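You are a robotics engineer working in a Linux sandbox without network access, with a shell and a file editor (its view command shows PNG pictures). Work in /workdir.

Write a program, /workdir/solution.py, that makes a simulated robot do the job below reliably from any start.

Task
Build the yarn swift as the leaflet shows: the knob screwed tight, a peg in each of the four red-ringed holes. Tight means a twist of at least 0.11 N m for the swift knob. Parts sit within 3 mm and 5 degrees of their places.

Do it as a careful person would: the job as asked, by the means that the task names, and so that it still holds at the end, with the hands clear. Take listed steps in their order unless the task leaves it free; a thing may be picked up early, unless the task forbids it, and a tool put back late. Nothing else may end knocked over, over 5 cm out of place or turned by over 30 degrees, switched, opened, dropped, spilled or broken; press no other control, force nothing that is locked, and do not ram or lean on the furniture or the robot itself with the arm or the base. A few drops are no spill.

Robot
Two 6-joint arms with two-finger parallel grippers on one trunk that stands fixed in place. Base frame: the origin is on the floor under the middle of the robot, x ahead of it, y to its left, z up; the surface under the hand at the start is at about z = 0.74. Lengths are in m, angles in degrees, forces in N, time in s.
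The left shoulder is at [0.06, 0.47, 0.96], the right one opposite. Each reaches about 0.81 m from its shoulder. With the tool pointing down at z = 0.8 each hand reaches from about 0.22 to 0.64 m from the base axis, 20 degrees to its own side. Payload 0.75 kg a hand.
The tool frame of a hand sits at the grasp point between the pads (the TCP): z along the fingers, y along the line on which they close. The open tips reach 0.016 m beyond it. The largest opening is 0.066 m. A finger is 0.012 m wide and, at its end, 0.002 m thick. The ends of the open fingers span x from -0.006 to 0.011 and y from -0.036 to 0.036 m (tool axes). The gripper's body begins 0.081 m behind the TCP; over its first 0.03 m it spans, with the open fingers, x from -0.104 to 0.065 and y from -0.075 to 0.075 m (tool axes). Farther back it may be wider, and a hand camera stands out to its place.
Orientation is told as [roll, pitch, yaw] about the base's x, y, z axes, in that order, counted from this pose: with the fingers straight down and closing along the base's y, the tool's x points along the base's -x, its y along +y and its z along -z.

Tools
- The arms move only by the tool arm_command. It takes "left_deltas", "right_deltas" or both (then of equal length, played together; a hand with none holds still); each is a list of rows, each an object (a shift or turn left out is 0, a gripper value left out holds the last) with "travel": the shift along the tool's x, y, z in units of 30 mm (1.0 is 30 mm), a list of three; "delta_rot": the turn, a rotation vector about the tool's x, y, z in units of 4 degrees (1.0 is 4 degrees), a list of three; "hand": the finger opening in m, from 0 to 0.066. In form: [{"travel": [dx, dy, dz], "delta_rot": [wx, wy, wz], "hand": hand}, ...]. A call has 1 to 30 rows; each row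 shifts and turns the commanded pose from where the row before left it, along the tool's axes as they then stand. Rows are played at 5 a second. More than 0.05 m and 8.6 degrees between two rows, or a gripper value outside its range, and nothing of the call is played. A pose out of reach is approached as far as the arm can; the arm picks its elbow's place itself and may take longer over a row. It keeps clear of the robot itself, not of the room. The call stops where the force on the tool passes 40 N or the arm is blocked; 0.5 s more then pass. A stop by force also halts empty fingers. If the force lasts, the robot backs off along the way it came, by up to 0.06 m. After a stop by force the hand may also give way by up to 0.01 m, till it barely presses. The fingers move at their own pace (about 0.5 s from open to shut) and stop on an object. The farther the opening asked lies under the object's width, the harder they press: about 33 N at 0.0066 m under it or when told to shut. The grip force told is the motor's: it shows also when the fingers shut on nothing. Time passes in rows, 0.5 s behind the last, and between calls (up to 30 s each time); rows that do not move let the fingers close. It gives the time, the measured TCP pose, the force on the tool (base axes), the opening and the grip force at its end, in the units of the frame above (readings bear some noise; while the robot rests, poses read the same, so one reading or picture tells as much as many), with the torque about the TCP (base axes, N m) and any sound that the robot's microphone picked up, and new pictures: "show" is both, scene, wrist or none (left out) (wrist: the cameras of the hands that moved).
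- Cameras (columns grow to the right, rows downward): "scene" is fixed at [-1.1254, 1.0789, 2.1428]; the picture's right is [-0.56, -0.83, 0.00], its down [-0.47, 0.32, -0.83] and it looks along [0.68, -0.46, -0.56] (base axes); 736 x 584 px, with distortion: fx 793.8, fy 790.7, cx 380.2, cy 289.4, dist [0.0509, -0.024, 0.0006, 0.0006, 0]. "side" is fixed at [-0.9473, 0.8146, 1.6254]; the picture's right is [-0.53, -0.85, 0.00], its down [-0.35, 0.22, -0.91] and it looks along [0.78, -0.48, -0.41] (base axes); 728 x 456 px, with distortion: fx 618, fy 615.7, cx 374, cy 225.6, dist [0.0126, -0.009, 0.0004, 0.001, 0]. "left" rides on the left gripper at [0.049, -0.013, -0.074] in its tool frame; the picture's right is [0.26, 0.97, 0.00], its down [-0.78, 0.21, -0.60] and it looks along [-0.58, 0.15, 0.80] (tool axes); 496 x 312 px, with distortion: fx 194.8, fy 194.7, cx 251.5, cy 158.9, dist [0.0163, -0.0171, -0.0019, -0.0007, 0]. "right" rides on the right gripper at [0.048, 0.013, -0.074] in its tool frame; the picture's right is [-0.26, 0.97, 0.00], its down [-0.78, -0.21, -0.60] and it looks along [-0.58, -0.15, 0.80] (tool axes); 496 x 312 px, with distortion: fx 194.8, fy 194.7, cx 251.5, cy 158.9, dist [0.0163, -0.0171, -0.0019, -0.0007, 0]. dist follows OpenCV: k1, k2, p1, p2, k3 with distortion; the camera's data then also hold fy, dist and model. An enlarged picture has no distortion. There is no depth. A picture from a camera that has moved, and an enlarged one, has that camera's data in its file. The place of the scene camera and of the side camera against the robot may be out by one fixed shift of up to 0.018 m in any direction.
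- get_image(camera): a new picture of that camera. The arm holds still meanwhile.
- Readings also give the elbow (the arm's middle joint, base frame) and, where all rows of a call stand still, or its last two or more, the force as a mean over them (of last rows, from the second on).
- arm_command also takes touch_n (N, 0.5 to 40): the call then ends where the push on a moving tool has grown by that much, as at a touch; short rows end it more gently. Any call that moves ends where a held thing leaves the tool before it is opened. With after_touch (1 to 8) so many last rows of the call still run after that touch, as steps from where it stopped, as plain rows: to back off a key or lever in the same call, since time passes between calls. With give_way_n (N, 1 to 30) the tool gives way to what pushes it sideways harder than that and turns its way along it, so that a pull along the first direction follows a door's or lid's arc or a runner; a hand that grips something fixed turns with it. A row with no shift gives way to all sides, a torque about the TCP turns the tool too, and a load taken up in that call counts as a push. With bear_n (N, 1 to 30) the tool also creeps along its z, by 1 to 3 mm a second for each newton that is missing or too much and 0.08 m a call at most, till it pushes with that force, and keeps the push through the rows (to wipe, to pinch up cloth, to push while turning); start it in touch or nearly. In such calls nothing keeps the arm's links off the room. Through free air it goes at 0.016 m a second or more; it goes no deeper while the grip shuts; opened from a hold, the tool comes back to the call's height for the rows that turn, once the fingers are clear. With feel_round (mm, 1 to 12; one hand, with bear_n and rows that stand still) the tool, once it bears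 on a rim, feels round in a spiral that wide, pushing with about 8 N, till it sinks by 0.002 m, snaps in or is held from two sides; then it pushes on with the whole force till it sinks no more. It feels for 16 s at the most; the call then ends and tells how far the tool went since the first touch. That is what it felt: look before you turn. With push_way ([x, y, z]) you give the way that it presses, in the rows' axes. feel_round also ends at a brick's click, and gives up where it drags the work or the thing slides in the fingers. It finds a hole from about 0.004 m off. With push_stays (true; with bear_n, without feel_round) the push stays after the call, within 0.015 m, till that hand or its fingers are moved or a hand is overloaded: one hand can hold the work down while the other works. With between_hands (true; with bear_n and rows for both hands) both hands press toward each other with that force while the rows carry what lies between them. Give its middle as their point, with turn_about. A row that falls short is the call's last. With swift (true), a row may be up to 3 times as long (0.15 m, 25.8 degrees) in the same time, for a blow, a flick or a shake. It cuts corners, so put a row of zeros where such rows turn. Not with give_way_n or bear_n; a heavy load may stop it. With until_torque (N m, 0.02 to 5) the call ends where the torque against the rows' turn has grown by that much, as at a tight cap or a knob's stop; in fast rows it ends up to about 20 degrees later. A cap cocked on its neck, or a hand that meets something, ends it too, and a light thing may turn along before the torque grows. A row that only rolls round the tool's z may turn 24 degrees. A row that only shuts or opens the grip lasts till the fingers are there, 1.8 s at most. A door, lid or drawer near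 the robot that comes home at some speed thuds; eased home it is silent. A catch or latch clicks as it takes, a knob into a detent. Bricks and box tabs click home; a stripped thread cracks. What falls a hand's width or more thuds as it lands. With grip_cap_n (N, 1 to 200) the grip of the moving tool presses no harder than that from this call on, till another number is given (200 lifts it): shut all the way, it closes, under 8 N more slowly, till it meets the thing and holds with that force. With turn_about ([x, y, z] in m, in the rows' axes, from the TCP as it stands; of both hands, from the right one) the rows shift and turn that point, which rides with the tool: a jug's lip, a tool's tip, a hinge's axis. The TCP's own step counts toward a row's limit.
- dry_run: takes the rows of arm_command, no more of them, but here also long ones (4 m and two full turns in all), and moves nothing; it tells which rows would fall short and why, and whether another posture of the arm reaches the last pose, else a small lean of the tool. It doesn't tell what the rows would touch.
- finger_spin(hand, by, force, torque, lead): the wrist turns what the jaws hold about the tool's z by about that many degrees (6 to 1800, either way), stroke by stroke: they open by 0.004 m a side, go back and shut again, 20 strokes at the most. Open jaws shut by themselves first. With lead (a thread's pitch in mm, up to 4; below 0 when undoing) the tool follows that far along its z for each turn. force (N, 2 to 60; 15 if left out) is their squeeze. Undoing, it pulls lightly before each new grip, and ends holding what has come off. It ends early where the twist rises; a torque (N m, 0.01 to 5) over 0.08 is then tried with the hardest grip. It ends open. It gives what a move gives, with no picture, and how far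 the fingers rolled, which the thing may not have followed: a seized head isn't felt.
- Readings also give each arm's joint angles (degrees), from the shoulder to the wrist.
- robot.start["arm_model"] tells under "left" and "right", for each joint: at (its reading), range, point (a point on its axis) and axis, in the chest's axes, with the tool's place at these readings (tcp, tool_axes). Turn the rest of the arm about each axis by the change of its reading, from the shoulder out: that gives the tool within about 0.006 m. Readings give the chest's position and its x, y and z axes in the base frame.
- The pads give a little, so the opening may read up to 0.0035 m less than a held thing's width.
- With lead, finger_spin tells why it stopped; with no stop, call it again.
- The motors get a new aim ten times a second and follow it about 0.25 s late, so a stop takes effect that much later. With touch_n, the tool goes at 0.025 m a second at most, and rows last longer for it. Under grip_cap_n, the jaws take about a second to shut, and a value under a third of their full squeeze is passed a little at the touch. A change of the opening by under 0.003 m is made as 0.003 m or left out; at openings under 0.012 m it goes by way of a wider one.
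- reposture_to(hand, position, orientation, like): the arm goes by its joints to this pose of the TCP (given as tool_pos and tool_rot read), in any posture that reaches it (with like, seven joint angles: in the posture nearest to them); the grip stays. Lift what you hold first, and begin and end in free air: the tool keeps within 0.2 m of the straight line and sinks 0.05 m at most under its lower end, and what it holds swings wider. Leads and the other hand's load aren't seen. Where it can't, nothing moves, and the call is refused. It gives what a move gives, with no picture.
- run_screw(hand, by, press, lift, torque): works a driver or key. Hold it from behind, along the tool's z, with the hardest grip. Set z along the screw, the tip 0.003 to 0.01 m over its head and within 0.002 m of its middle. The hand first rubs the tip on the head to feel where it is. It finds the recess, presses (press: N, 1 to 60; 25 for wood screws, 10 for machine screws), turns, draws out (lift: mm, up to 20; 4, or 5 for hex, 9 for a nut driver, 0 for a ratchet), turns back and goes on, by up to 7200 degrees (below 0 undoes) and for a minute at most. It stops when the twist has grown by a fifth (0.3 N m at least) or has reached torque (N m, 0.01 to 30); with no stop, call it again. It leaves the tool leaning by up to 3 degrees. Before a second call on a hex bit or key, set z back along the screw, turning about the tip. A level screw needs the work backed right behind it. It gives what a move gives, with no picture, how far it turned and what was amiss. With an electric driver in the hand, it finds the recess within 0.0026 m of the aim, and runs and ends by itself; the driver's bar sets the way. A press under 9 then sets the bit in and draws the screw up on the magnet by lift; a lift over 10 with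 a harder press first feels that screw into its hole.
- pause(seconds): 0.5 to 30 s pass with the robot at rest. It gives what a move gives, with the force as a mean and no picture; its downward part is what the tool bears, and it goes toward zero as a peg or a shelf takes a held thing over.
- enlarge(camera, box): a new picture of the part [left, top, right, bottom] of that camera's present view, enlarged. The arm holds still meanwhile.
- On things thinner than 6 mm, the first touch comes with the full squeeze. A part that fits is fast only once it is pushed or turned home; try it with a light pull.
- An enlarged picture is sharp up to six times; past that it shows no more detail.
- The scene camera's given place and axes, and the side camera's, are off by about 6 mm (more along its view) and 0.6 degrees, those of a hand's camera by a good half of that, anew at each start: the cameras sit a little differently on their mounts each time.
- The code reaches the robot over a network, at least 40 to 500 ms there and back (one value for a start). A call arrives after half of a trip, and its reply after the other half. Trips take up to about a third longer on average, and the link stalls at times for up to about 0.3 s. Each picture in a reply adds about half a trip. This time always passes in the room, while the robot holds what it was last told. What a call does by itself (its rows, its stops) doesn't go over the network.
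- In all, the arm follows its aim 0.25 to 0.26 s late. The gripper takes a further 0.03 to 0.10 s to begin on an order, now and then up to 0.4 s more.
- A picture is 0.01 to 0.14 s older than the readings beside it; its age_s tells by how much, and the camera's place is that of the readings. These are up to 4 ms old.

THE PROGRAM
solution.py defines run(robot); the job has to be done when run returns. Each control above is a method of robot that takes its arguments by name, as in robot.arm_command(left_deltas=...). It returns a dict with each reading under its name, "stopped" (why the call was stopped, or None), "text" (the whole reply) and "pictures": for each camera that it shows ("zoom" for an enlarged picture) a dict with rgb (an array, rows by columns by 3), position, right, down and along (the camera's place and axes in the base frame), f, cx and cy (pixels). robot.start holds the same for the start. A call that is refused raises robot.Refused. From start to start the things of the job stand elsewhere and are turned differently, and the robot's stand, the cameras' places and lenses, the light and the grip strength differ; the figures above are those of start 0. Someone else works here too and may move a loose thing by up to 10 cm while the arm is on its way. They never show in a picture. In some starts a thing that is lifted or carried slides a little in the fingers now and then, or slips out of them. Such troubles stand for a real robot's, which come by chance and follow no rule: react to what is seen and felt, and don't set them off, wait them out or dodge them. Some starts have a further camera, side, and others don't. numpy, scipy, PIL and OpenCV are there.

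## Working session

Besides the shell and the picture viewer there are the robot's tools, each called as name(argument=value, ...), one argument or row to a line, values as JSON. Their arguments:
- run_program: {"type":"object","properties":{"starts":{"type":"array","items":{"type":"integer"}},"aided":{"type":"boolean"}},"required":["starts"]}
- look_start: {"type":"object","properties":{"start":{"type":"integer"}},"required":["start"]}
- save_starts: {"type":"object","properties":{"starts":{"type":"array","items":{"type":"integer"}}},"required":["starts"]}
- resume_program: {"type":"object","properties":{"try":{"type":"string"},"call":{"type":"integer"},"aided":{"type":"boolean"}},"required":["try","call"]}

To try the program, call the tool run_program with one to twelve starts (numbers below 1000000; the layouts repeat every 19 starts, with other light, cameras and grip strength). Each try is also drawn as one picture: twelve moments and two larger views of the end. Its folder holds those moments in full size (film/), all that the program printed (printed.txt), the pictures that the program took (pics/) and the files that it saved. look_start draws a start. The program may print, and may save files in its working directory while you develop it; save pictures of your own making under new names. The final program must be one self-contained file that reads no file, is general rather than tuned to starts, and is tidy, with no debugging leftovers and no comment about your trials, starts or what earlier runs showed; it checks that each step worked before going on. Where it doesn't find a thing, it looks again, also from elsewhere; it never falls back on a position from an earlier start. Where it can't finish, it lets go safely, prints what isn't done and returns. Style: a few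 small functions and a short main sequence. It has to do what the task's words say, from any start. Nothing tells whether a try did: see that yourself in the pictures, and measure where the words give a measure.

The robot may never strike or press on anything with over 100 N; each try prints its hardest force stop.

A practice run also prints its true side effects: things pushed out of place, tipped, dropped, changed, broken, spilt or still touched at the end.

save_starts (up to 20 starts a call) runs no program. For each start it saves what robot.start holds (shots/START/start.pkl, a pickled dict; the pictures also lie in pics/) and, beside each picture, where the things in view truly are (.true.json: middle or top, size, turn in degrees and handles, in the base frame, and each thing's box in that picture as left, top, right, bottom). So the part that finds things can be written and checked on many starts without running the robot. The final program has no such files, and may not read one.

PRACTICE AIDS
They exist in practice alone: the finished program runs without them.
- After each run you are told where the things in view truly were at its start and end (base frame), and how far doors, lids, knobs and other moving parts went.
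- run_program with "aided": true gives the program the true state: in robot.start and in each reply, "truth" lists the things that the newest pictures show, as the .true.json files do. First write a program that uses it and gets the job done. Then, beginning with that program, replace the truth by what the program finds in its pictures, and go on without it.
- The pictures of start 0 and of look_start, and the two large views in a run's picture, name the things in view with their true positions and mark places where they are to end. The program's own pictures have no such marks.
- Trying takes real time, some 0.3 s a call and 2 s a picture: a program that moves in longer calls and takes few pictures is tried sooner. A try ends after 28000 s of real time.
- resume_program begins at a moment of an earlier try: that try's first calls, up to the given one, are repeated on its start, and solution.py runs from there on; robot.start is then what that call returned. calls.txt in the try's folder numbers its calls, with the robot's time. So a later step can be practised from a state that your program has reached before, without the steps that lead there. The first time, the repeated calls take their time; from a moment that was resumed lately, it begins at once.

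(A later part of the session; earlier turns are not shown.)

View /workdir/pics/all_scene_a.png

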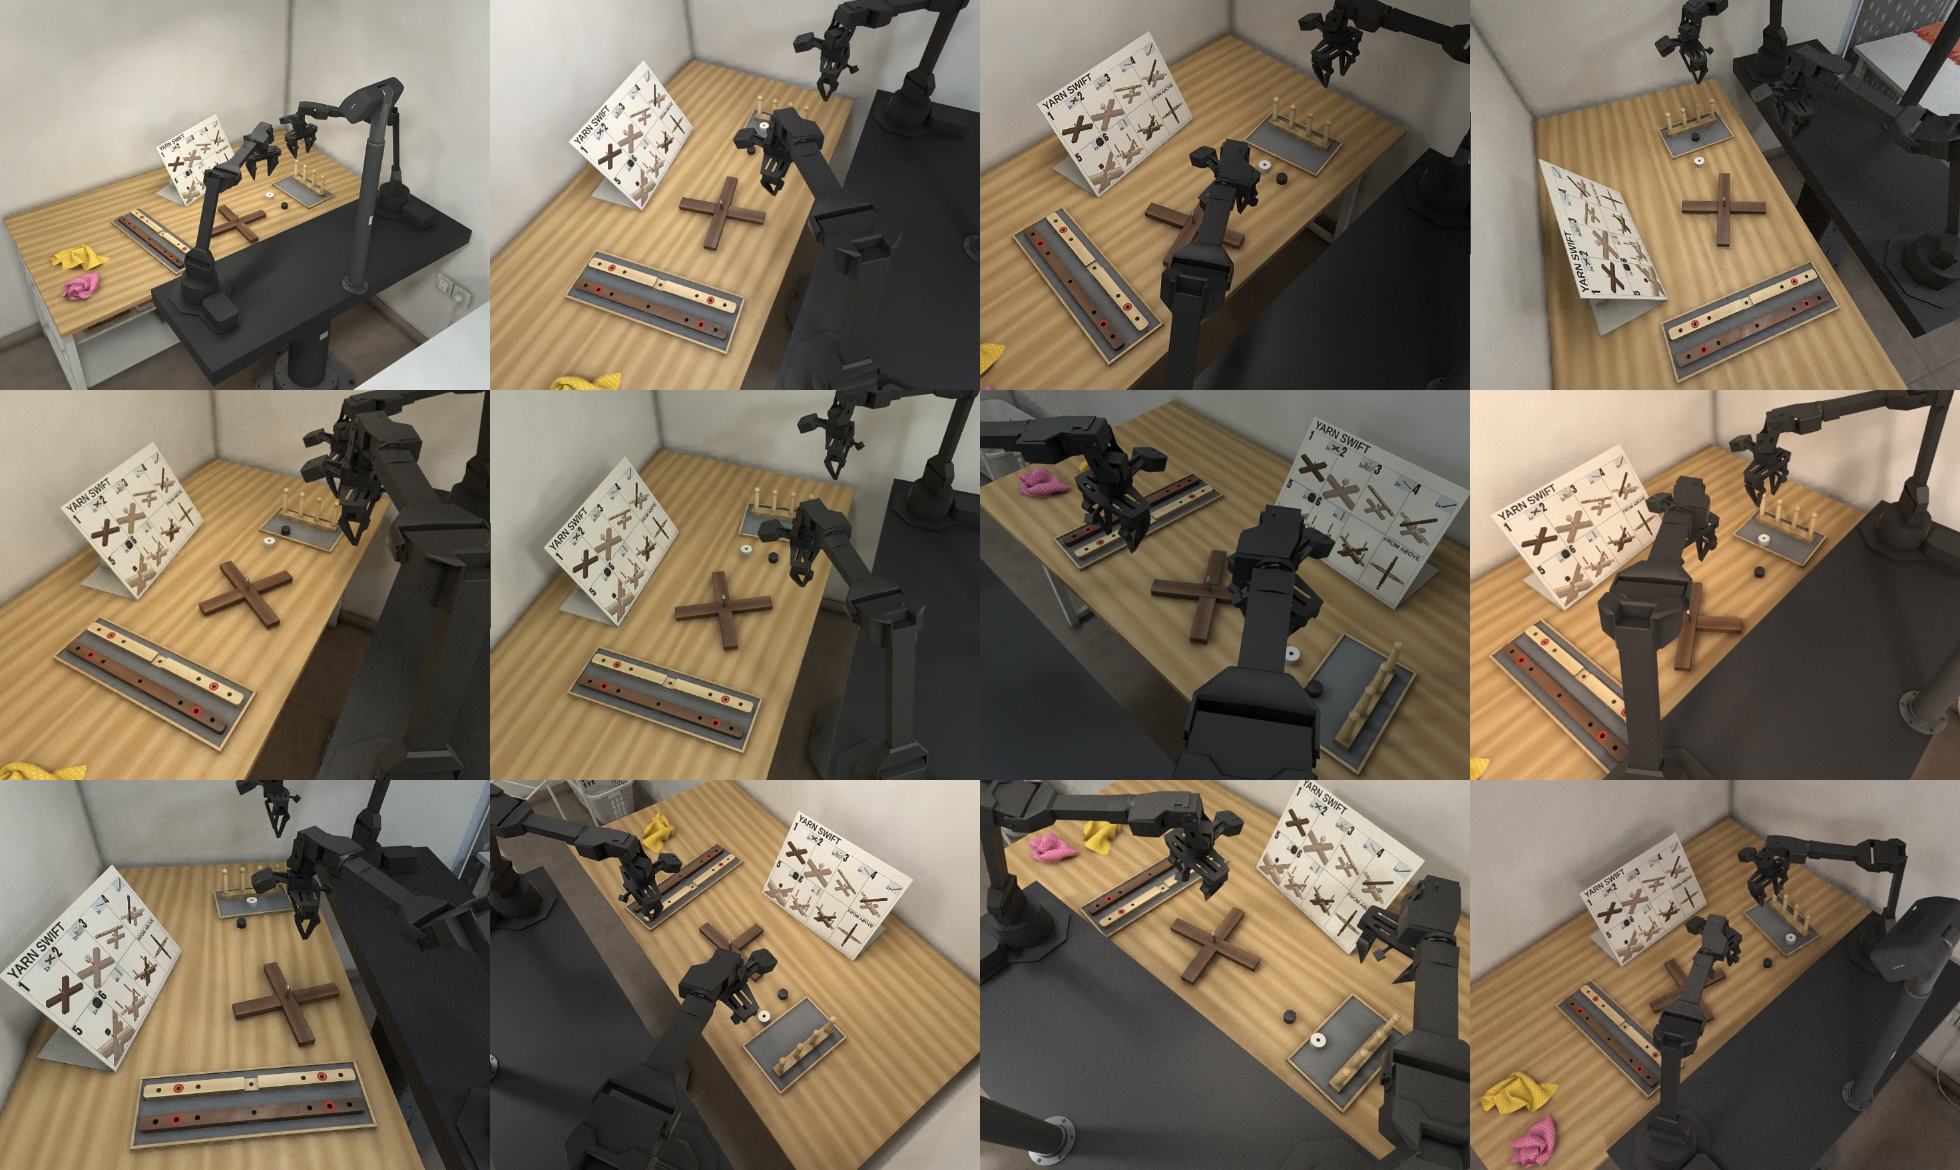

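```bash
cd /workdir; cat > solution.py <<'EOF'
import numpy as np
def proj(c,p):
    d=np.array(p)-c['position']; z=d@c['along']
    return np.array([c['cx']+c['f']*(d@c['right'])/z, c['cy']+c['f']*(d@c['down'])/z])
def run(robot):
    c=robot.start['pictures']['scene']
    print([m for m in dir(robot) if not m.startswith('_')])
    if c['position'][1]<0:
        boxes=[[420,0,680,260],[430,0,560,130],[490,30,620,160],[550,70,680,200],[420,90,550,220],[500,130,630,260]]
    else:
        boxes=[[0,120,280,440],[0,220,140,360],[100,160,240,300],[80,300,220,440],[150,200,290,340]]
    for t in robot.start['truth']:
        u,v=proj(c,t['centre']); s=30 if t['size'][0]<0.1 else 50
        boxes.append([int(u-s),int(v-s),int(u+s),int(v+s)])
    for b in boxes:
        try:
            r=robot.enlarge(camera='scene',box=b)
            print(b,{k:(v.shape if k=='rgb' else v) for k,v in r['pictures']['zoom'].items()}, r['t'] if 't' in r else r['text'])
        except robot.Refused as e: print(e)
EOF
```

```text
(no output)
```

run_program(
  starts=[8,10],
  aided=true,
)

```text
start 8: the program ran to its end; ended at 2 s after 16 calls; force stops 0; side effects: none; picture: runs/002_start8/film.png
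truly, at the start (base frame, m): swift foot middle [0.383, 0.044, 0.775], turned -79.0 degrees; bearing collar middle [0.432, -0.414, 0.756], turned -145.0 degrees; pale swift arm middle [0.495, 0.274, 0.754], turned 0.0 degrees; dark swift arm middle [0.495, 0.34, 0.754], turned 0.0 degrees; yarn peg middle [0.339, -0.483, 0.803], turned -84.0 degrees; yarn peg middle [0.399, -0.477, 0.803], turned -84.0 degrees; yarn peg middle [0.458, -0.472, 0.803], turned -84.0 degrees; yarn peg middle [0.518, -0.466, 0.803], turned -84.0 degrees; swift knob middle [0.475, -0.304, 0.751], turned -76.0 degrees; peg tray middle [0.425, -0.44, 0.752], turned -84.0 degrees; long tray middle [0.495, 0.307, 0.745], turned -90.0 degrees
truly, at the end (base frame, m): swift foot middle [0.383, 0.044, 0.775], turned -79.0 degrees; bearing collar middle [0.432, -0.414, 0.756], turned -145.0 degrees; pale swift arm middle [0.495, 0.274, 0.754], turned 0.0 degrees; dark swift arm middle [0.495, 0.34, 0.754], turned 0.0 degrees; yarn peg middle [0.339, -0.483, 0.803], turned -84.0 degrees; yarn peg middle [0.399, -0.477, 0.803], turned -84.0 degrees; yarn peg middle [0.458, -0.472, 0.803], turned -84.0 degrees; yarn peg middle [0.518, -0.466, 0.803], turned -84.0 degrees; swift knob middle [0.475, -0.304, 0.751], turned -76.0 degrees; peg tray middle [0.425, -0.44, 0.752], turned -84.0 degrees; long tray middle [0.495, 0.307, 0.745], turned -90.0 degrees
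7,  0.    ]), 'down': array([ 0.0707,  0.685 , -0.7251]), 'along': array([-0.0744, -0.7213, -0.6886]), 'f': 3331.2, 'cx': 369.3, 'cy': -907.1, 'age_s': 0.034, 'rgb': (582, 736, 3)} 5.91 times; it has an f, cx and cy of its own
[380, 118, 440, 178] {'position': array([0.5331, 0.7009, 1.4792]), 'right': array([-0.9947,  0.1027,  0.    ]), 'down': array([ 0.0707,  0.685 , -0.7251]), 'along': array([-0.0744, -0.7213, -0.6886]), 'f': 5488.3, 'cx': 78.7, 'cy': 1668.3, 'age_s': 0.034, 'rgb': (582, 736, 3)} 9.73 times; it has an f, cx and cy of its own
[355, 120, 415, 180] {'position': array([0.5331, 0.7009, 1.4792]), 'right': array([-0.9947,  0.1027,  0.    ]), 'down': array([ 0.0707,  0.685 , -0.7251]), 'along': array([-0.0744, -0.7213, -0.6886]), 'f': 5488.3, 'cx': 321.3, 'cy': 1649.3, 'age_s': 0.024, 'rgb': (582, 736, 3)} 9.73 times; it has an f, cx and cy of its own
[330, 123, 390, 183] {'position': array([0.5331, 0.7009, 1.4792]), 'right': array([-0.9947,  0.1027,  0.    ]), 'down': array([ 0.0707,  0.685 , -0.7251]), 'along': array([-0.0744, -0.7213, -0.6886]), 'f': 5495.8, 'cx': 564.3, 'cy': 1622.0, 'age_s': 0.023, 'rgb': (582, 736, 3)} 9.75 times; it has an f, cx and cy of its own
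[305, 125, 365, 185] {'position': array([0.5331, 0.7009, 1.4792]), 'right': array([-0.9947,  0.1027,  0.    ]), 'down': array([ 0.0707,  0.685 , -0.7251]), 'along': array([-0.0744, -0.7213, -0.6886]), 'f': 5488.3, 'cx': 807.1, 'cy': 1600.7, 'age_s': 0.047, 'rgb': (582, 736, 3)} 9.73 times; it has an f, cx and cy of its own
[329, 184, 389, 244] {'position': array([0.5331, 0.7009, 1.4792]), 'right': array([-0.9947,  0.1027,  0.    ]), 'down': array([ 0.0707,  0.685 , -0.7251]), 'along': array([-0.0744, -0.7213, -0.6886]), 'f': 5458.5, 'cx': 572.9, 'cy': 1023.0, 'age_s': 0.046, 'rgb': (582, 736, 3)} 9.68 times; it has an f, cx and cy of its own
[326, 128, 426, 228] {'position': array([0.5331, 0.7009, 1.4792]), 'right': array([-0.9947,  0.1027,  0.    ]), 'down': array([ 0.0707,  0.685 , -0.7251]), 'along': array([-0.0744, -0.7213, -0.6886]), 'f': 3287.6, 'cx': 392.5, 'cy': 941.7, 'age_s': 0.036, 'rgb': (582, 736, 3)} 5.83 times; it has an f, cx and cy of its own
[328, 424, 428, 524] {'position': array([0.5331, 0.7009, 1.4792]), 'right': array([-0.9947,  0.1027,  0.    ]), 'down': array([ 0.0707,  0.685 , -0.7251]), 'along': array([-0.0744, -0.7213, -0.6886]), 'f': 3320.2, 'cx': 381.1, 'cy': -792.8, 'age_s': 0.026, 'rgb': (582, 736, 3)} 5.89 times; it has an f, cx and cy of its own

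start 10: the program ran to its end; ended at 3 s after 17 calls; force stops 0; side effects: none; picture: runs/002_start10/film.png
truly, at the start (base frame, m): swift foot middle [0.383, 0.112, 0.775], turned 100.0 degrees; bearing collar middle [0.331, -0.275, 0.756], turned 14.0 degrees; pale swift arm middle [0.434, 0.374, 0.754], turned -8.0 degrees; dark swift arm middle [0.443, 0.439, 0.754], turned -8.0 degrees; yarn peg middle [0.274, -0.366, 0.803], turned -96.0 degrees; yarn peg middle [0.334, -0.371, 0.803], turned -96.0 degrees; yarn peg middle [0.394, -0.377, 0.803], turned -96.0 degrees; yarn peg middle [0.454, -0.383, 0.803], turned -96.0 degrees; swift knob middle [0.341, -0.184, 0.751], turned 42.0 degrees; peg tray middle [0.367, -0.34, 0.752], turned -96.0 degrees; long tray middle [0.438, 0.406, 0.745], turned -98.0 degrees
truly, at the end (base frame, m): swift foot middle [0.383, 0.112, 0.775], turned 100.0 degrees; bearing collar middle [0.331, -0.275, 0.756], turned 14.0 degrees; pale swift arm middle [0.434, 0.374, 0.754], turned -8.0 degrees; dark swift arm middle [0.443, 0.439, 0.754], turned -8.0 degrees; yarn peg middle [0.274, -0.366, 0.803], turned -96.0 degrees; yarn peg middle [0.334, -0.371, 0.803], turned -96.0 degrees; yarn peg middle [0.394, -0.377, 0.803], turned -96.0 degrees; yarn peg middle [0.454, -0.383, 0.803], turned -96.0 degrees; swift knob middle [0.341, -0.184, 0.751], turned 42.0 degrees; peg tray middle [0.367, -0.34, 0.752], turned -96.0 degrees; long tray middle [0.438, 0.406, 0.745], turned -98.0 degrees
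39, -0.5659, -0.4889]), 'along': array([ 0.372 ,  0.3171, -0.8724]), 'f': 3366.9, 'cx': 1078.0, 'cy': 1180.0, 'age_s': 0.027, 'rgb': (582, 736, 3)} 5.84 times; it has an f, cx and cy of its own
[514, 408, 574, 468] {'position': array([-0.0583, -0.3265,  1.6625]), 'right': array([ 0.6487, -0.761 ,  0.    ]), 'down': array([-0.6639, -0.5659, -0.4889]), 'along': array([ 0.372 ,  0.3171, -0.8724]), 'f': 5619.1, 'cx': -1215.9, 'cy': -1151.4, 'age_s': 0.031, 'rgb': (582, 736, 3)} 9.75 times; it has an f, cx and cy of its own
[538, 380, 598, 440] {'position': array([-0.0583, -0.3265,  1.6625]), 'right': array([ 0.6487, -0.761 ,  0.    ]), 'down': array([-0.6639, -0.5659, -0.4889]), 'along': array([ 0.372 ,  0.3171, -0.8724]), 'f': 5603.8, 'cx': -1442.9, 'cy': -876.5, 'age_s': 0.047, 'rgb': (582, 736, 3)} 9.72 times; it has an f, cx and cy of its own
[562, 354, 622, 414] {'position': array([-0.0583, -0.3265,  1.6625]), 'right': array([ 0.6487, -0.761 ,  0.    ]), 'down': array([-0.6639, -0.5659, -0.4889]), 'along': array([ 0.372 ,  0.3171, -0.8724]), 'f': 5596.2, 'cx': -1670.1, 'cy': -623.0, 'age_s': 0.041, 'rgb': (582, 736, 3)} 9.71 times; it has an f, cx and cy of its own
[584, 329, 644, 389] {'position': array([-0.0583, -0.3265,  1.6625]), 'right': array([ 0.6487, -0.761 ,  0.    ]), 'down': array([-0.6639, -0.5659, -0.4889]), 'along': array([ 0.372 ,  0.3171, -0.8724]), 'f': 5611.4, 'cx': -1886.5, 'cy': -382.8, 'age_s': 0.034, 'rgb': (582, 736, 3)} 9.73 times; it has an f, cx and cy of its own
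[437, 317, 497, 377] {'position': array([-0.0583, -0.3265,  1.6625]), 'right': array([ 0.6487, -0.761 ,  0.    ]), 'down': array([-0.6639, -0.5659, -0.4889]), 'along': array([ 0.372 ,  0.3171, -0.8724]), 'f': 5581.0, 'cx': -470.1, 'cy': -267.5, 'age_s': 0.027, 'rgb': (582, 736, 3)} 9.68 times; it has an f, cx and cy of its own
[504, 343, 604, 443] {'position': array([-0.0583, -0.3265,  1.6625]), 'right': array([ 0.6487, -0.761 ,  0.    ]), 'down': array([-0.6639, -0.5659, -0.4889]), 'along': array([ 0.372 ,  0.3171, -0.8724]), 'f': 3361.4, 'cx': -637.9, 'cy': -311.3, 'age_s': 0.03, 'rgb': (582, 736, 3)} 5.83 times; it has an f, cx and cy of its own
[218, 99, 318, 199] {'position': array([-0.0583, -0.3265,  1.6625]), 'right': array([ 0.6487, -0.761 ,  0.    ]), 'down': array([-0.6639, -0.5659, -0.4889]), 'along': array([ 0.372 ,  0.3171, -0.8724]), 'f': 3364.1, 'cx': 1019.7, 'cy': 1109.8, 'age_s': 0.024, 'rgb': (582, 736, 3)} 5.84 times; it has an f, cx and cy of its own
```

```bash
cd /workdir; ls runs/002_start8 runs/002_start8/*/; head -c 1500 runs/002_start8/printed.txt; cat runs/002_start8/calls.txt; python3 -c "
import cv2,numpy as np,glob
for s in (8,10):
    fs=sorted(glob.glob(f'runs/002_start{s}/pics/*zoom*.png'))
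    ims=[cv2.resize(cv2.imread(f),(736,582)) for f in fs]
    while len(ims)%3: ims.append(ims[0]*0)
    cv2.imwrite(f'pics/z{s}a.png',np.vstack([np.hstack(ims[r*3:r*3+3]) for r in range(2)]))
    cv2.imwrite(f'pics/z{s}b.png',np.vstack([np.hstack(ims[r*3:r*3+3]) for r in range(2,len(ims)//3)]))
"
```

```text
runs/002_start8:
calls.txt
film
film.png
pics
printed.txt
solution.py

runs/002_start8/film/:
00_0s.png
01_0s.png
02_0s.png
03_0s.png
04_0s.png
05_0s.png
06_2s.png
07_2s.png
08_2s.png
09_2s.png
10_2s.png
11_2s.png

runs/002_start8/pics/:
000_left.json
000_left.png
000_right.json
000_right.png
000_scene.json
000_scene.png
000_side.json
000_side.png
001_zoom.json
001_zoom.png
002_zoom.json
002_zoom.png
003_zoom.json
003_zoom.png
004_zoom.json
004_zoom.png
005_zoom.json
005_zoom.png
006_zoom.json
006_zoom.png
007_zoom.json
007_zoom.png
008_zoom.json
008_zoom.png
009_zoom.json
009_zoom.png
010_zoom.json
010_zoom.png
011_zoom.json
011_zoom.png
012_zoom.json
012_zoom.png
013_zoom.json
013_zoom.png
014_zoom.json
014_zoom.png
015_zoom.json
015_zoom.png
016_zoom.json
016_zoom.png
['Refused', 'start']
[0, 120, 280, 440] {'position': array([0.5331, 0.7009, 1.4792]), 'right': array([-0.9947,  0.1027,  0.    ]), 'down': array([ 0.0707,  0.685 , -0.7251]), 'along': array([-0.0744, -0.7213, -0.6886]), 'f': 1027.5, 'cx': 685.1, 'cy': 308.2, 'age_s': 0.049, 'rgb': (582, 736, 3)} 1.82 times; it has an f, cx and cy of its own
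[0, 220, 140, 360] {'position': array([0.5331, 0.7009, 1.4792]), 'right': array([-0.9947,  0.1027,  0.    ]), 'down': array([ 0.0707,  0.685 , -0.7251]), 'along': array([-0.0744, -0.7213, -0.6886]), 'f': 2356.2, 'cx': 1571.2, 'cy': 288.9, 'age_s': 0.049, 'rgb': (582, 736, 3)} 4.18 times; it has an f, cx and cy of its own
[100, 160, 240, 300] {'position': array([0.5331, 0.7009, 1.4792]), 'right': array([-0.9947,  0.1027,  0.    ]), 'down': array([ 0.0707,  0.685 , -0.7251]), 'along': array([-0.0744, -0.7213, -0.6886]), 'f': 2346.6, 'cx': 1235.6, 'cy': 538.1, 'age_s': 0.039, 'rgb': (582, 736, 3)} 4.16 times; it has an f, cx and cy of its own
[80, 300, 220, 440] {'position': array([0.5331, 0.7009, 1.4792]), 'right': array([-0.9947,  0.1027,  0.    ]), 'down': array([ 0.0707,  0.685 , -0.7251]), 'along': array([-0.0744, -0.7213, -0.6886]), 'f': 2352.2, 'cx': 1319.1, 'cy': -43.8, 'age_s': 0.019, 'rgb': (582, 736, 3)} 4.17 times; it has an f, cx and cy of its own
[150, 200, 290, 340] {'position': array([0.5331, 0.7009, 1.4792]), 'right': array([-0.9947,  0.1027,  0.    ]), 'down': array([ 0.0707,  0.685 , -0.7251]), 'along': array([-0.0744, -0.71 0.1 s enlarge
2 0.2 s enlarge
3 0.3 s enlarge
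4 0.3 s enlarge
5 0.4 s enlarge
6 0.5 s enlarge
7 0.6 s enlarge
8 0.7 s enlarge
9 0.8 s enlarge
10 0.9 s enlarge
11 1.0 s enlarge
12 1.1 s enlarge
13 1.2 s enlarge
14 1.3 s enlarge
15 1.4 s enlarge
16 1.4 s enlarge
```

View /workdir/pics/z10a.png

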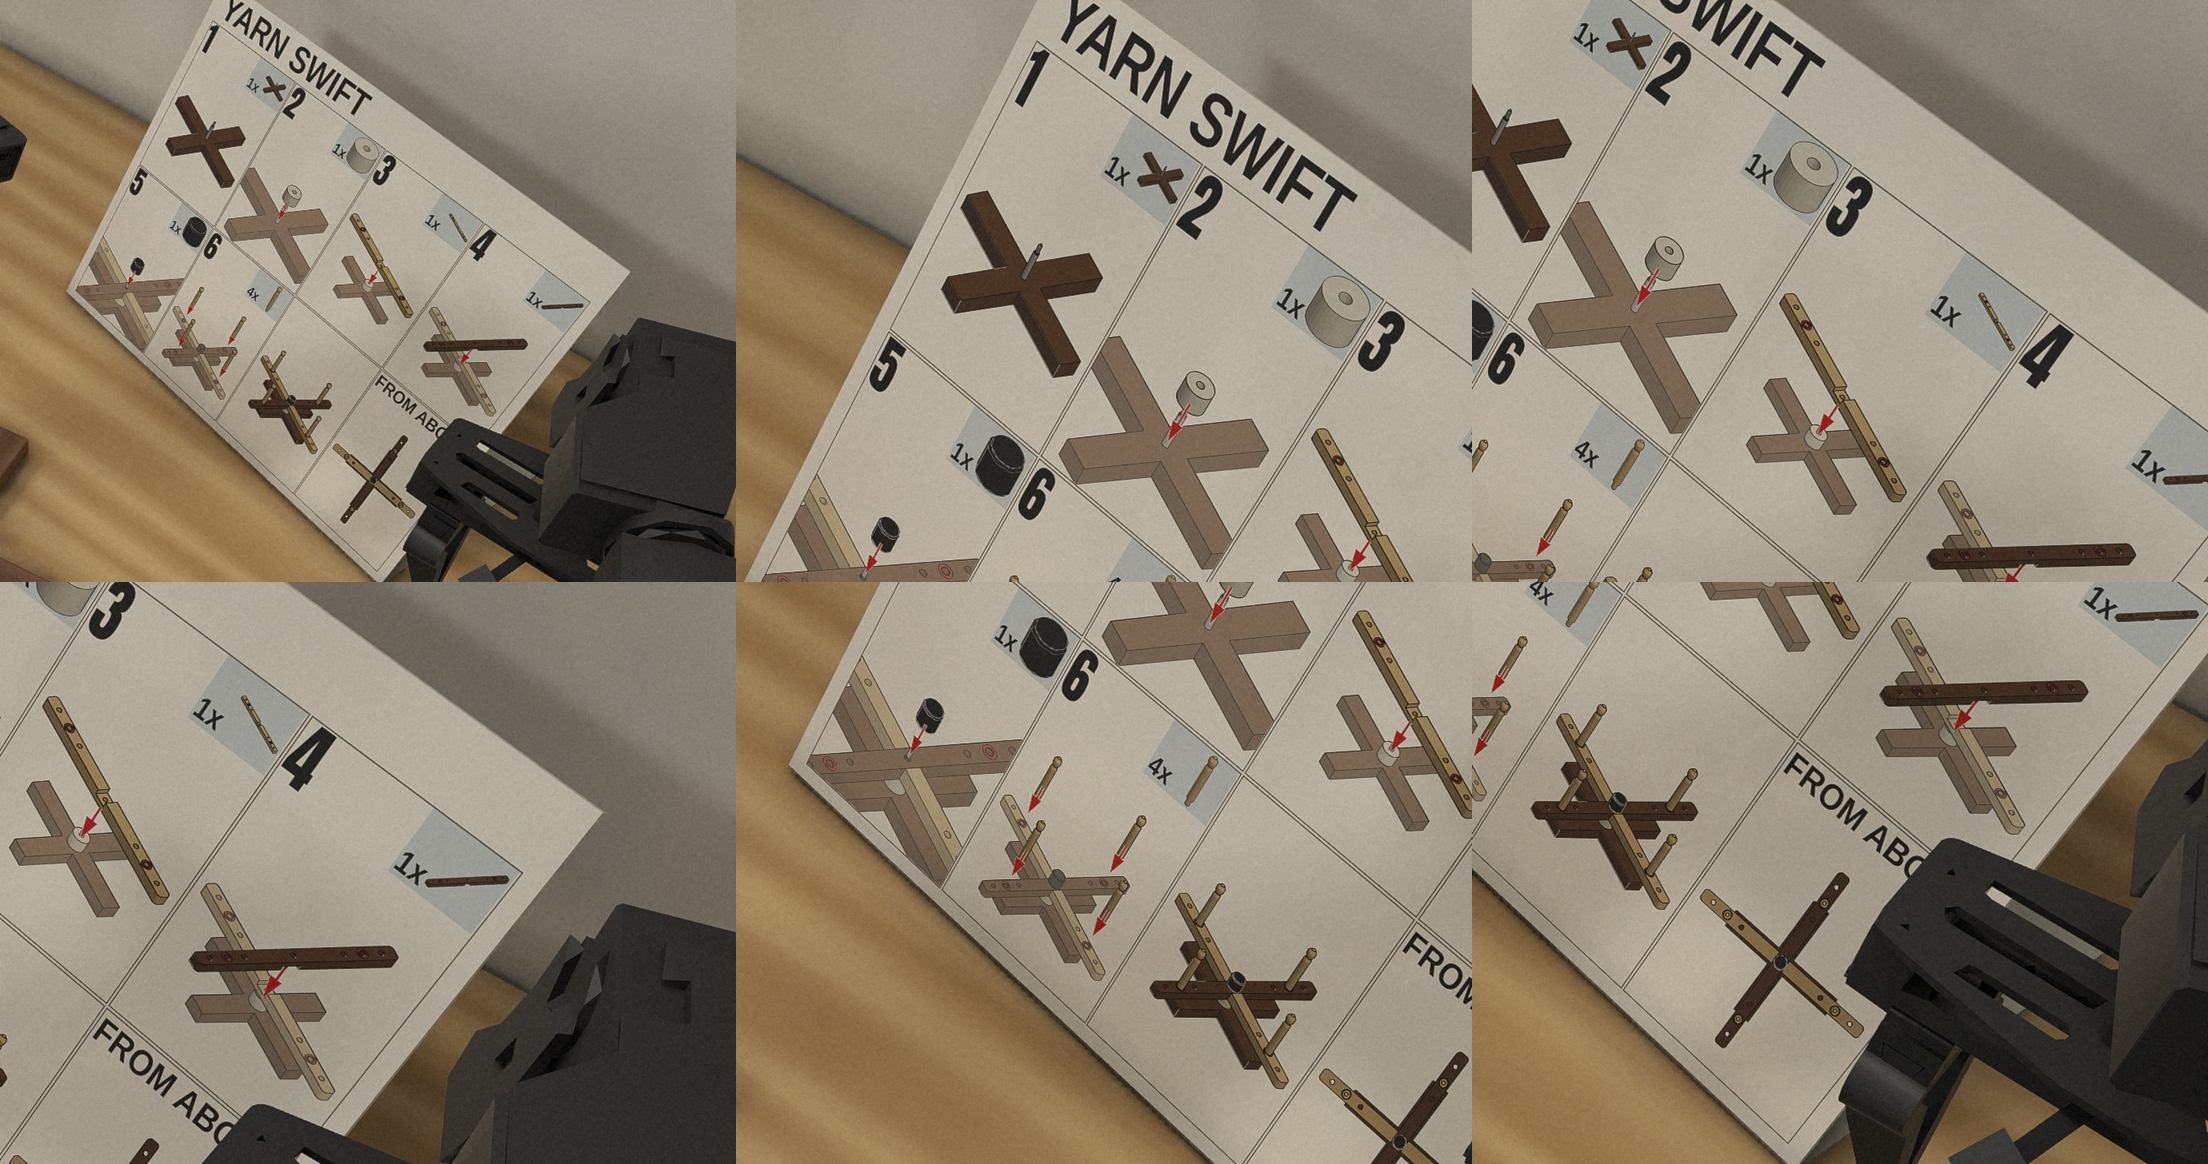

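View /workdir/pics/z8a.png

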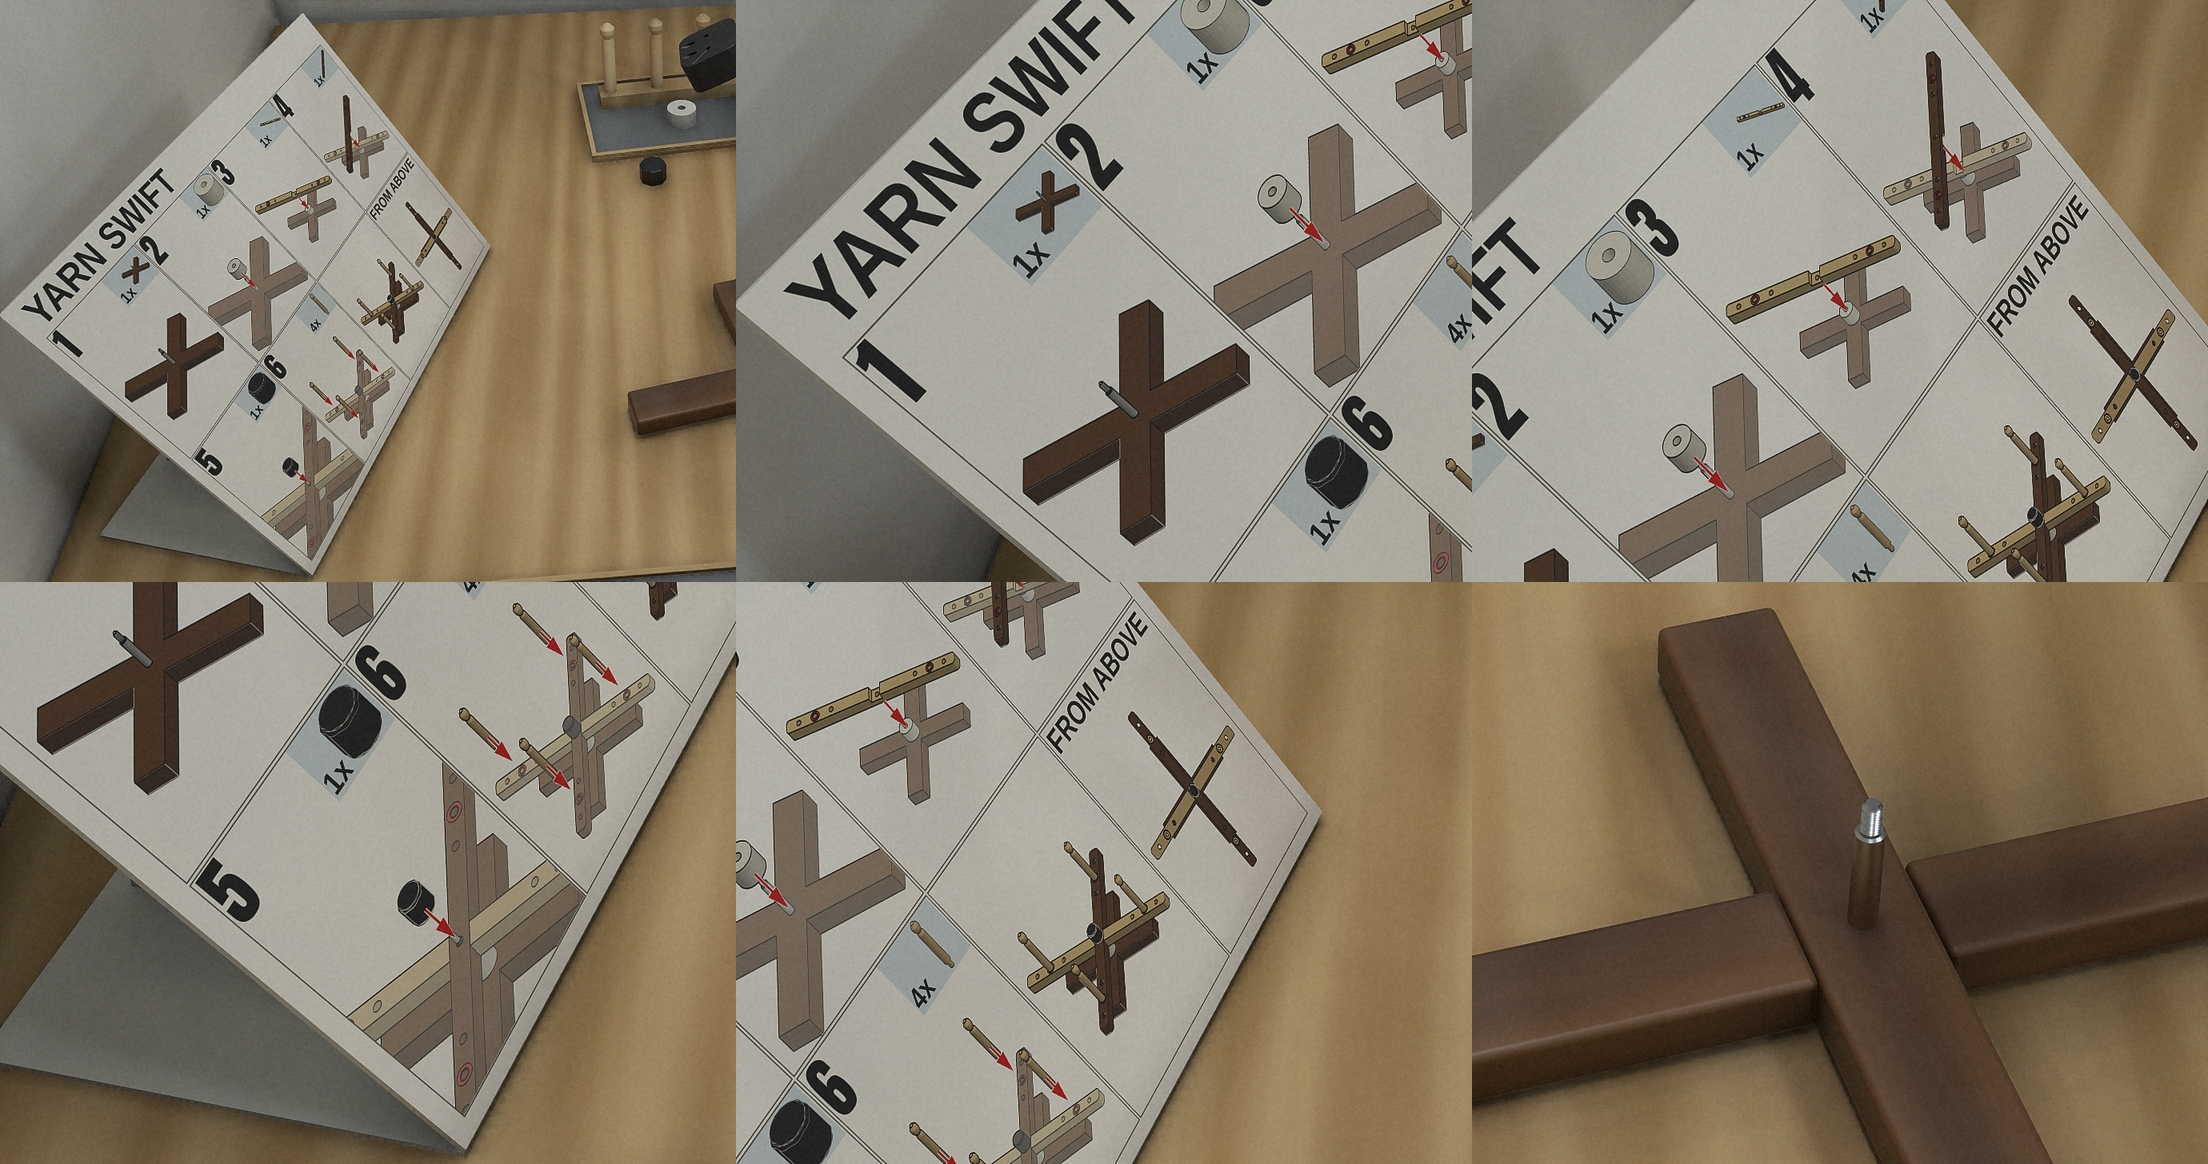

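View /workdir/pics/z8b.png

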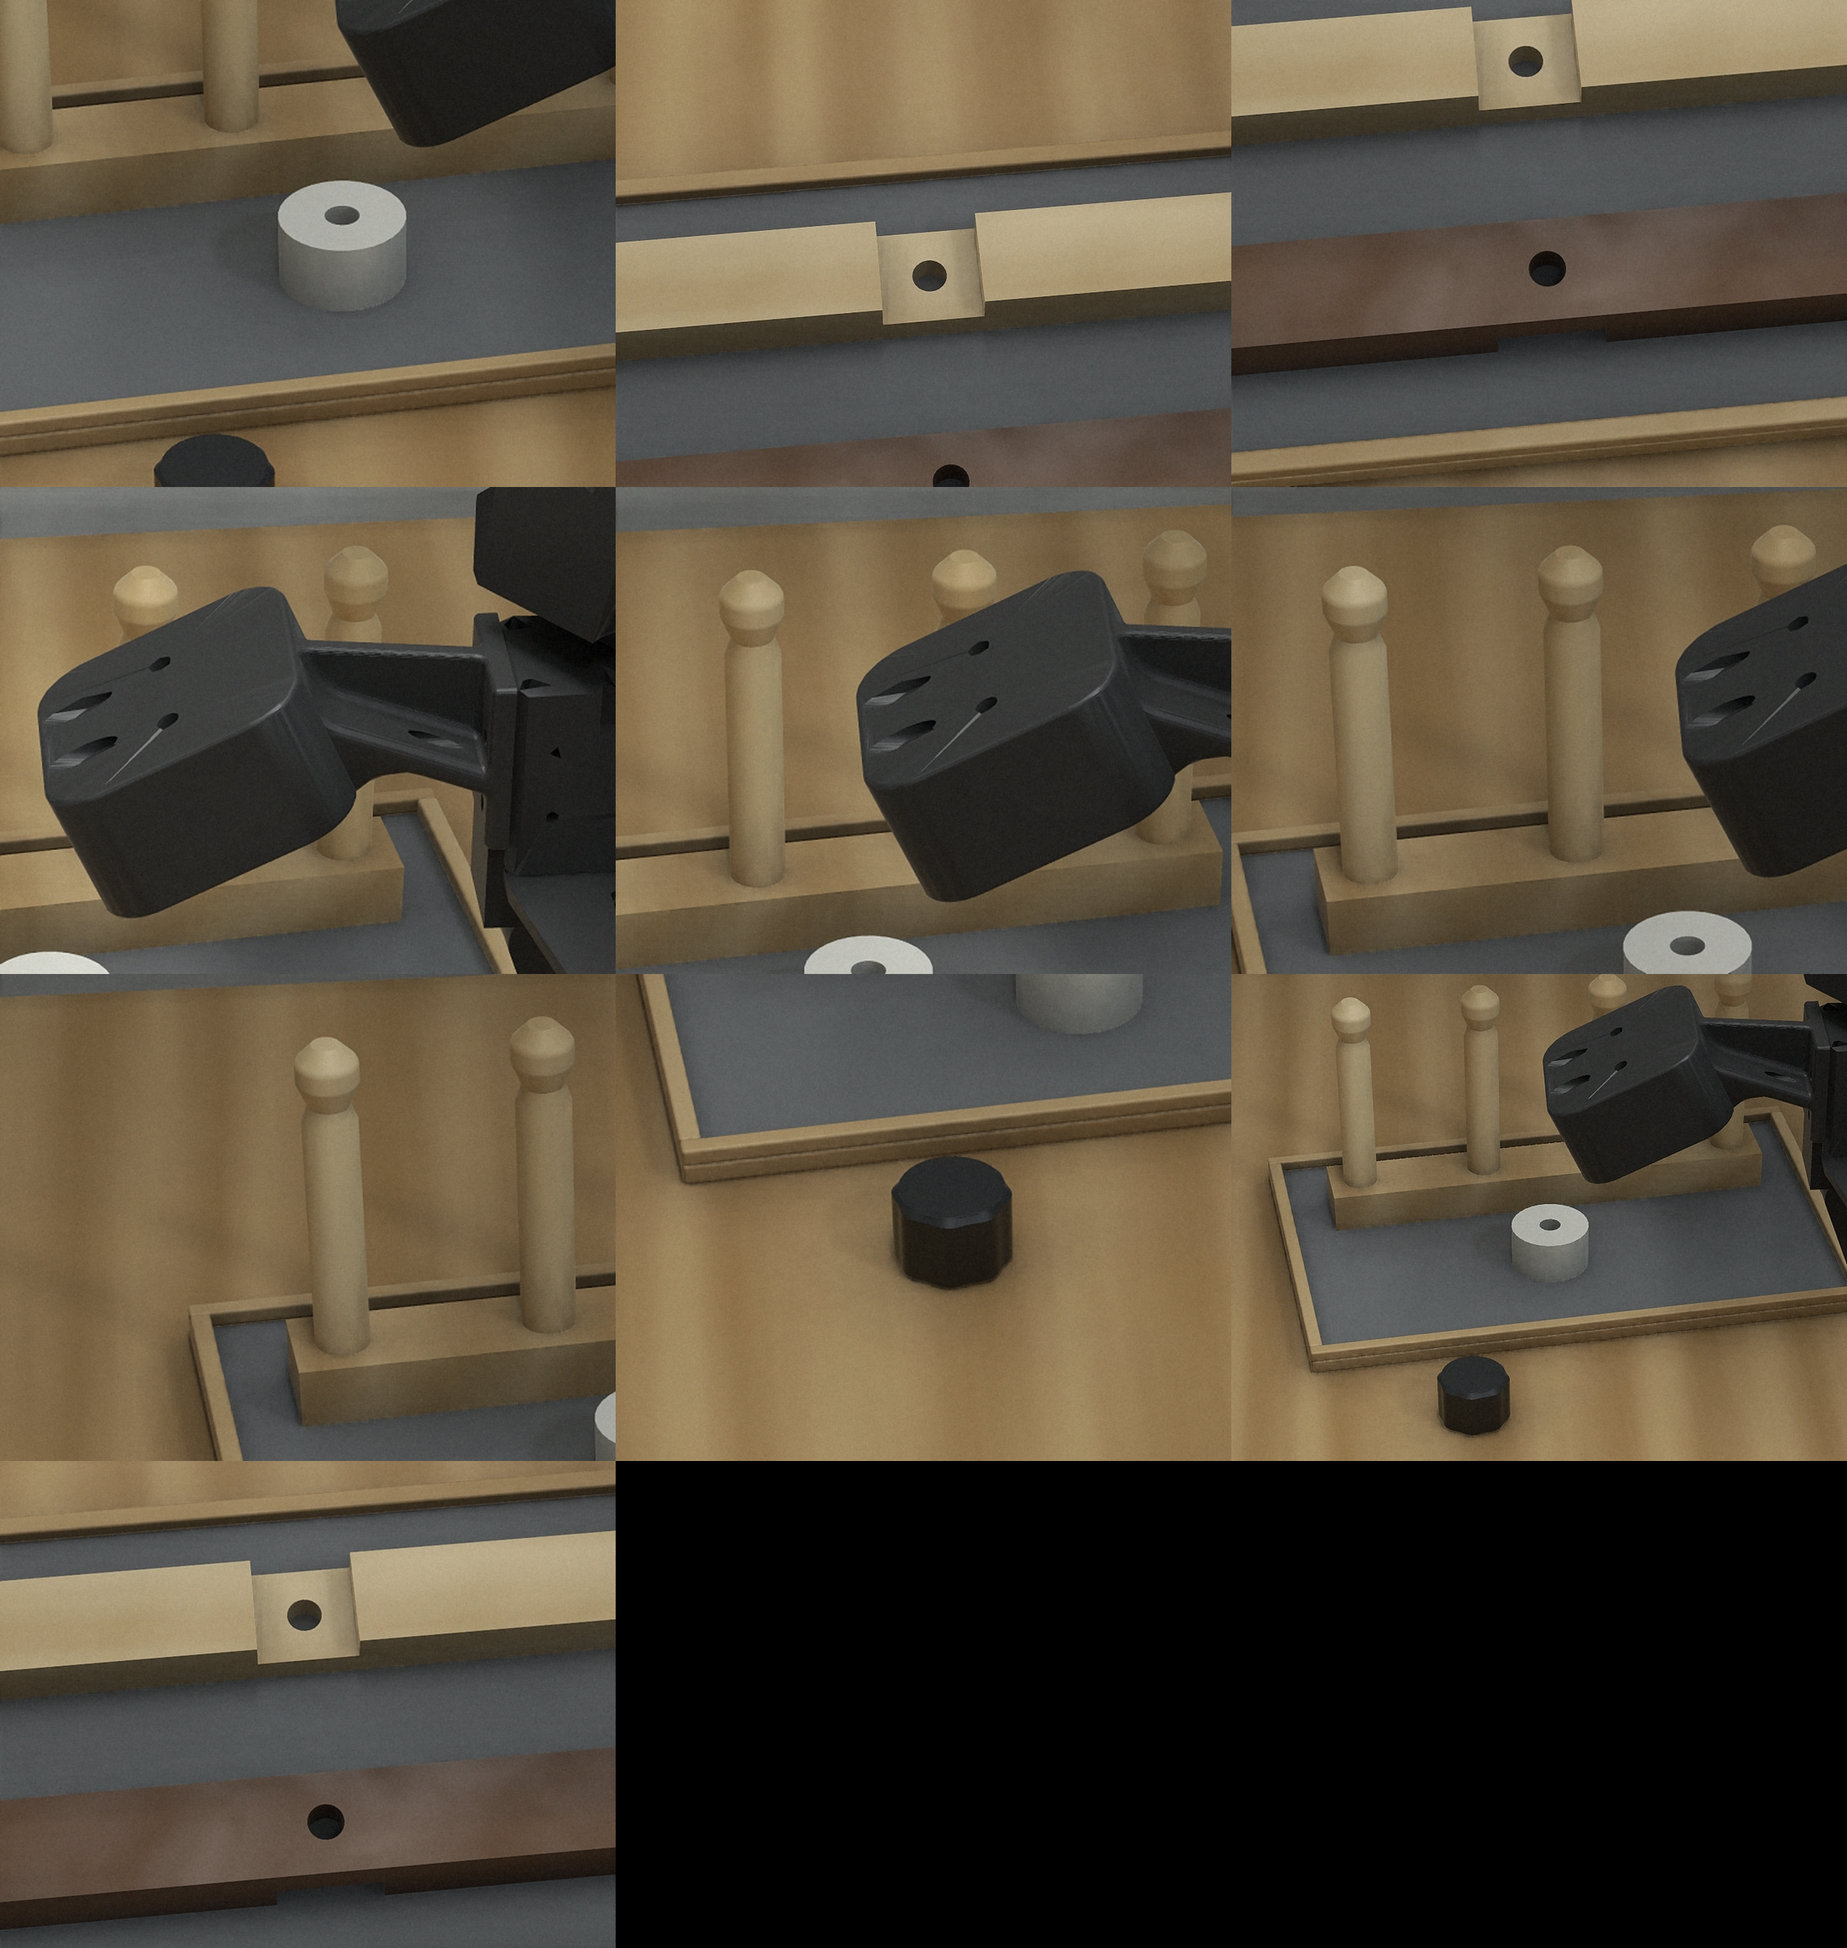

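```bash
cd /workdir; mkdir -p dev
cat > solution.py <<'EOF'
import numpy as np
from scipy.spatial.transform import Rotation as Rot
R0=np.diag([-1.,1,-1])
def pose(r,h): return np.array(r[h+'_tool_pos']), Rot.from_euler('xyz',r[h+'_tool_rot'],degrees=True).as_matrix()@R0
def rows(p0,Ra,p1,Rb,step=0.03,ang=6,extra=0):
    rv=Rot.from_matrix(Ra.T@Rb).as_rotvec()
    n=max(1,int(np.ceil(max(np.linalg.norm(p1-p0)/step,np.degrees(np.linalg.norm(rv))/ang))))
    out=[]
    for i in range(n):
        R=Ra@Rot.from_rotvec(rv*i/n).as_matrix()
        out.append({'travel':list(R.T@(p1-p0)/n/0.03),'delta_rot':list(np.degrees(rv)/n/4)})
    return out+[{}]*extra
def run(robot):
    h='right'
    p,R=pose(robot.start,h)
    def go(p1,R1,**k):
        nonlocal p,R
        r=robot.arm_command(**{h+'_deltas':rows(p,R,np.array(p1),R1,**k)})
        p,R=np.array(p1),R1
        pm,Rm=pose(r,h)
        print(r['t'],'cmd',np.round(p*1000,1),'err',np.round((pm-p)*1000,1),np.round(np.degrees(Rot.from_matrix(Rm@R.T).as_rotvec()),1),r[h+'_force'],r[h+'_joint angles'],r['stopped'])
        return r
    r=go([0.36,-0.05,0.92],R0); print(r['text'])
    for i in range(2): go(p,R)
    for ax in range(3):
        for d in [1,1,1,1,1,1,-1,-1,-1,-1,-1,-1,-3,-3,6]:
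            go(p+np.eye(3)[ax]*d*0.001,R)
        print()
    r=robot.pause(seconds=3); print(r['text'])
    print(robot.dry_run(right_deltas=[{'travel':[-5,0,0]}])['text'])
    print(robot.get_image(camera='right')['text'])
EOF
```

```text
(no output)
```

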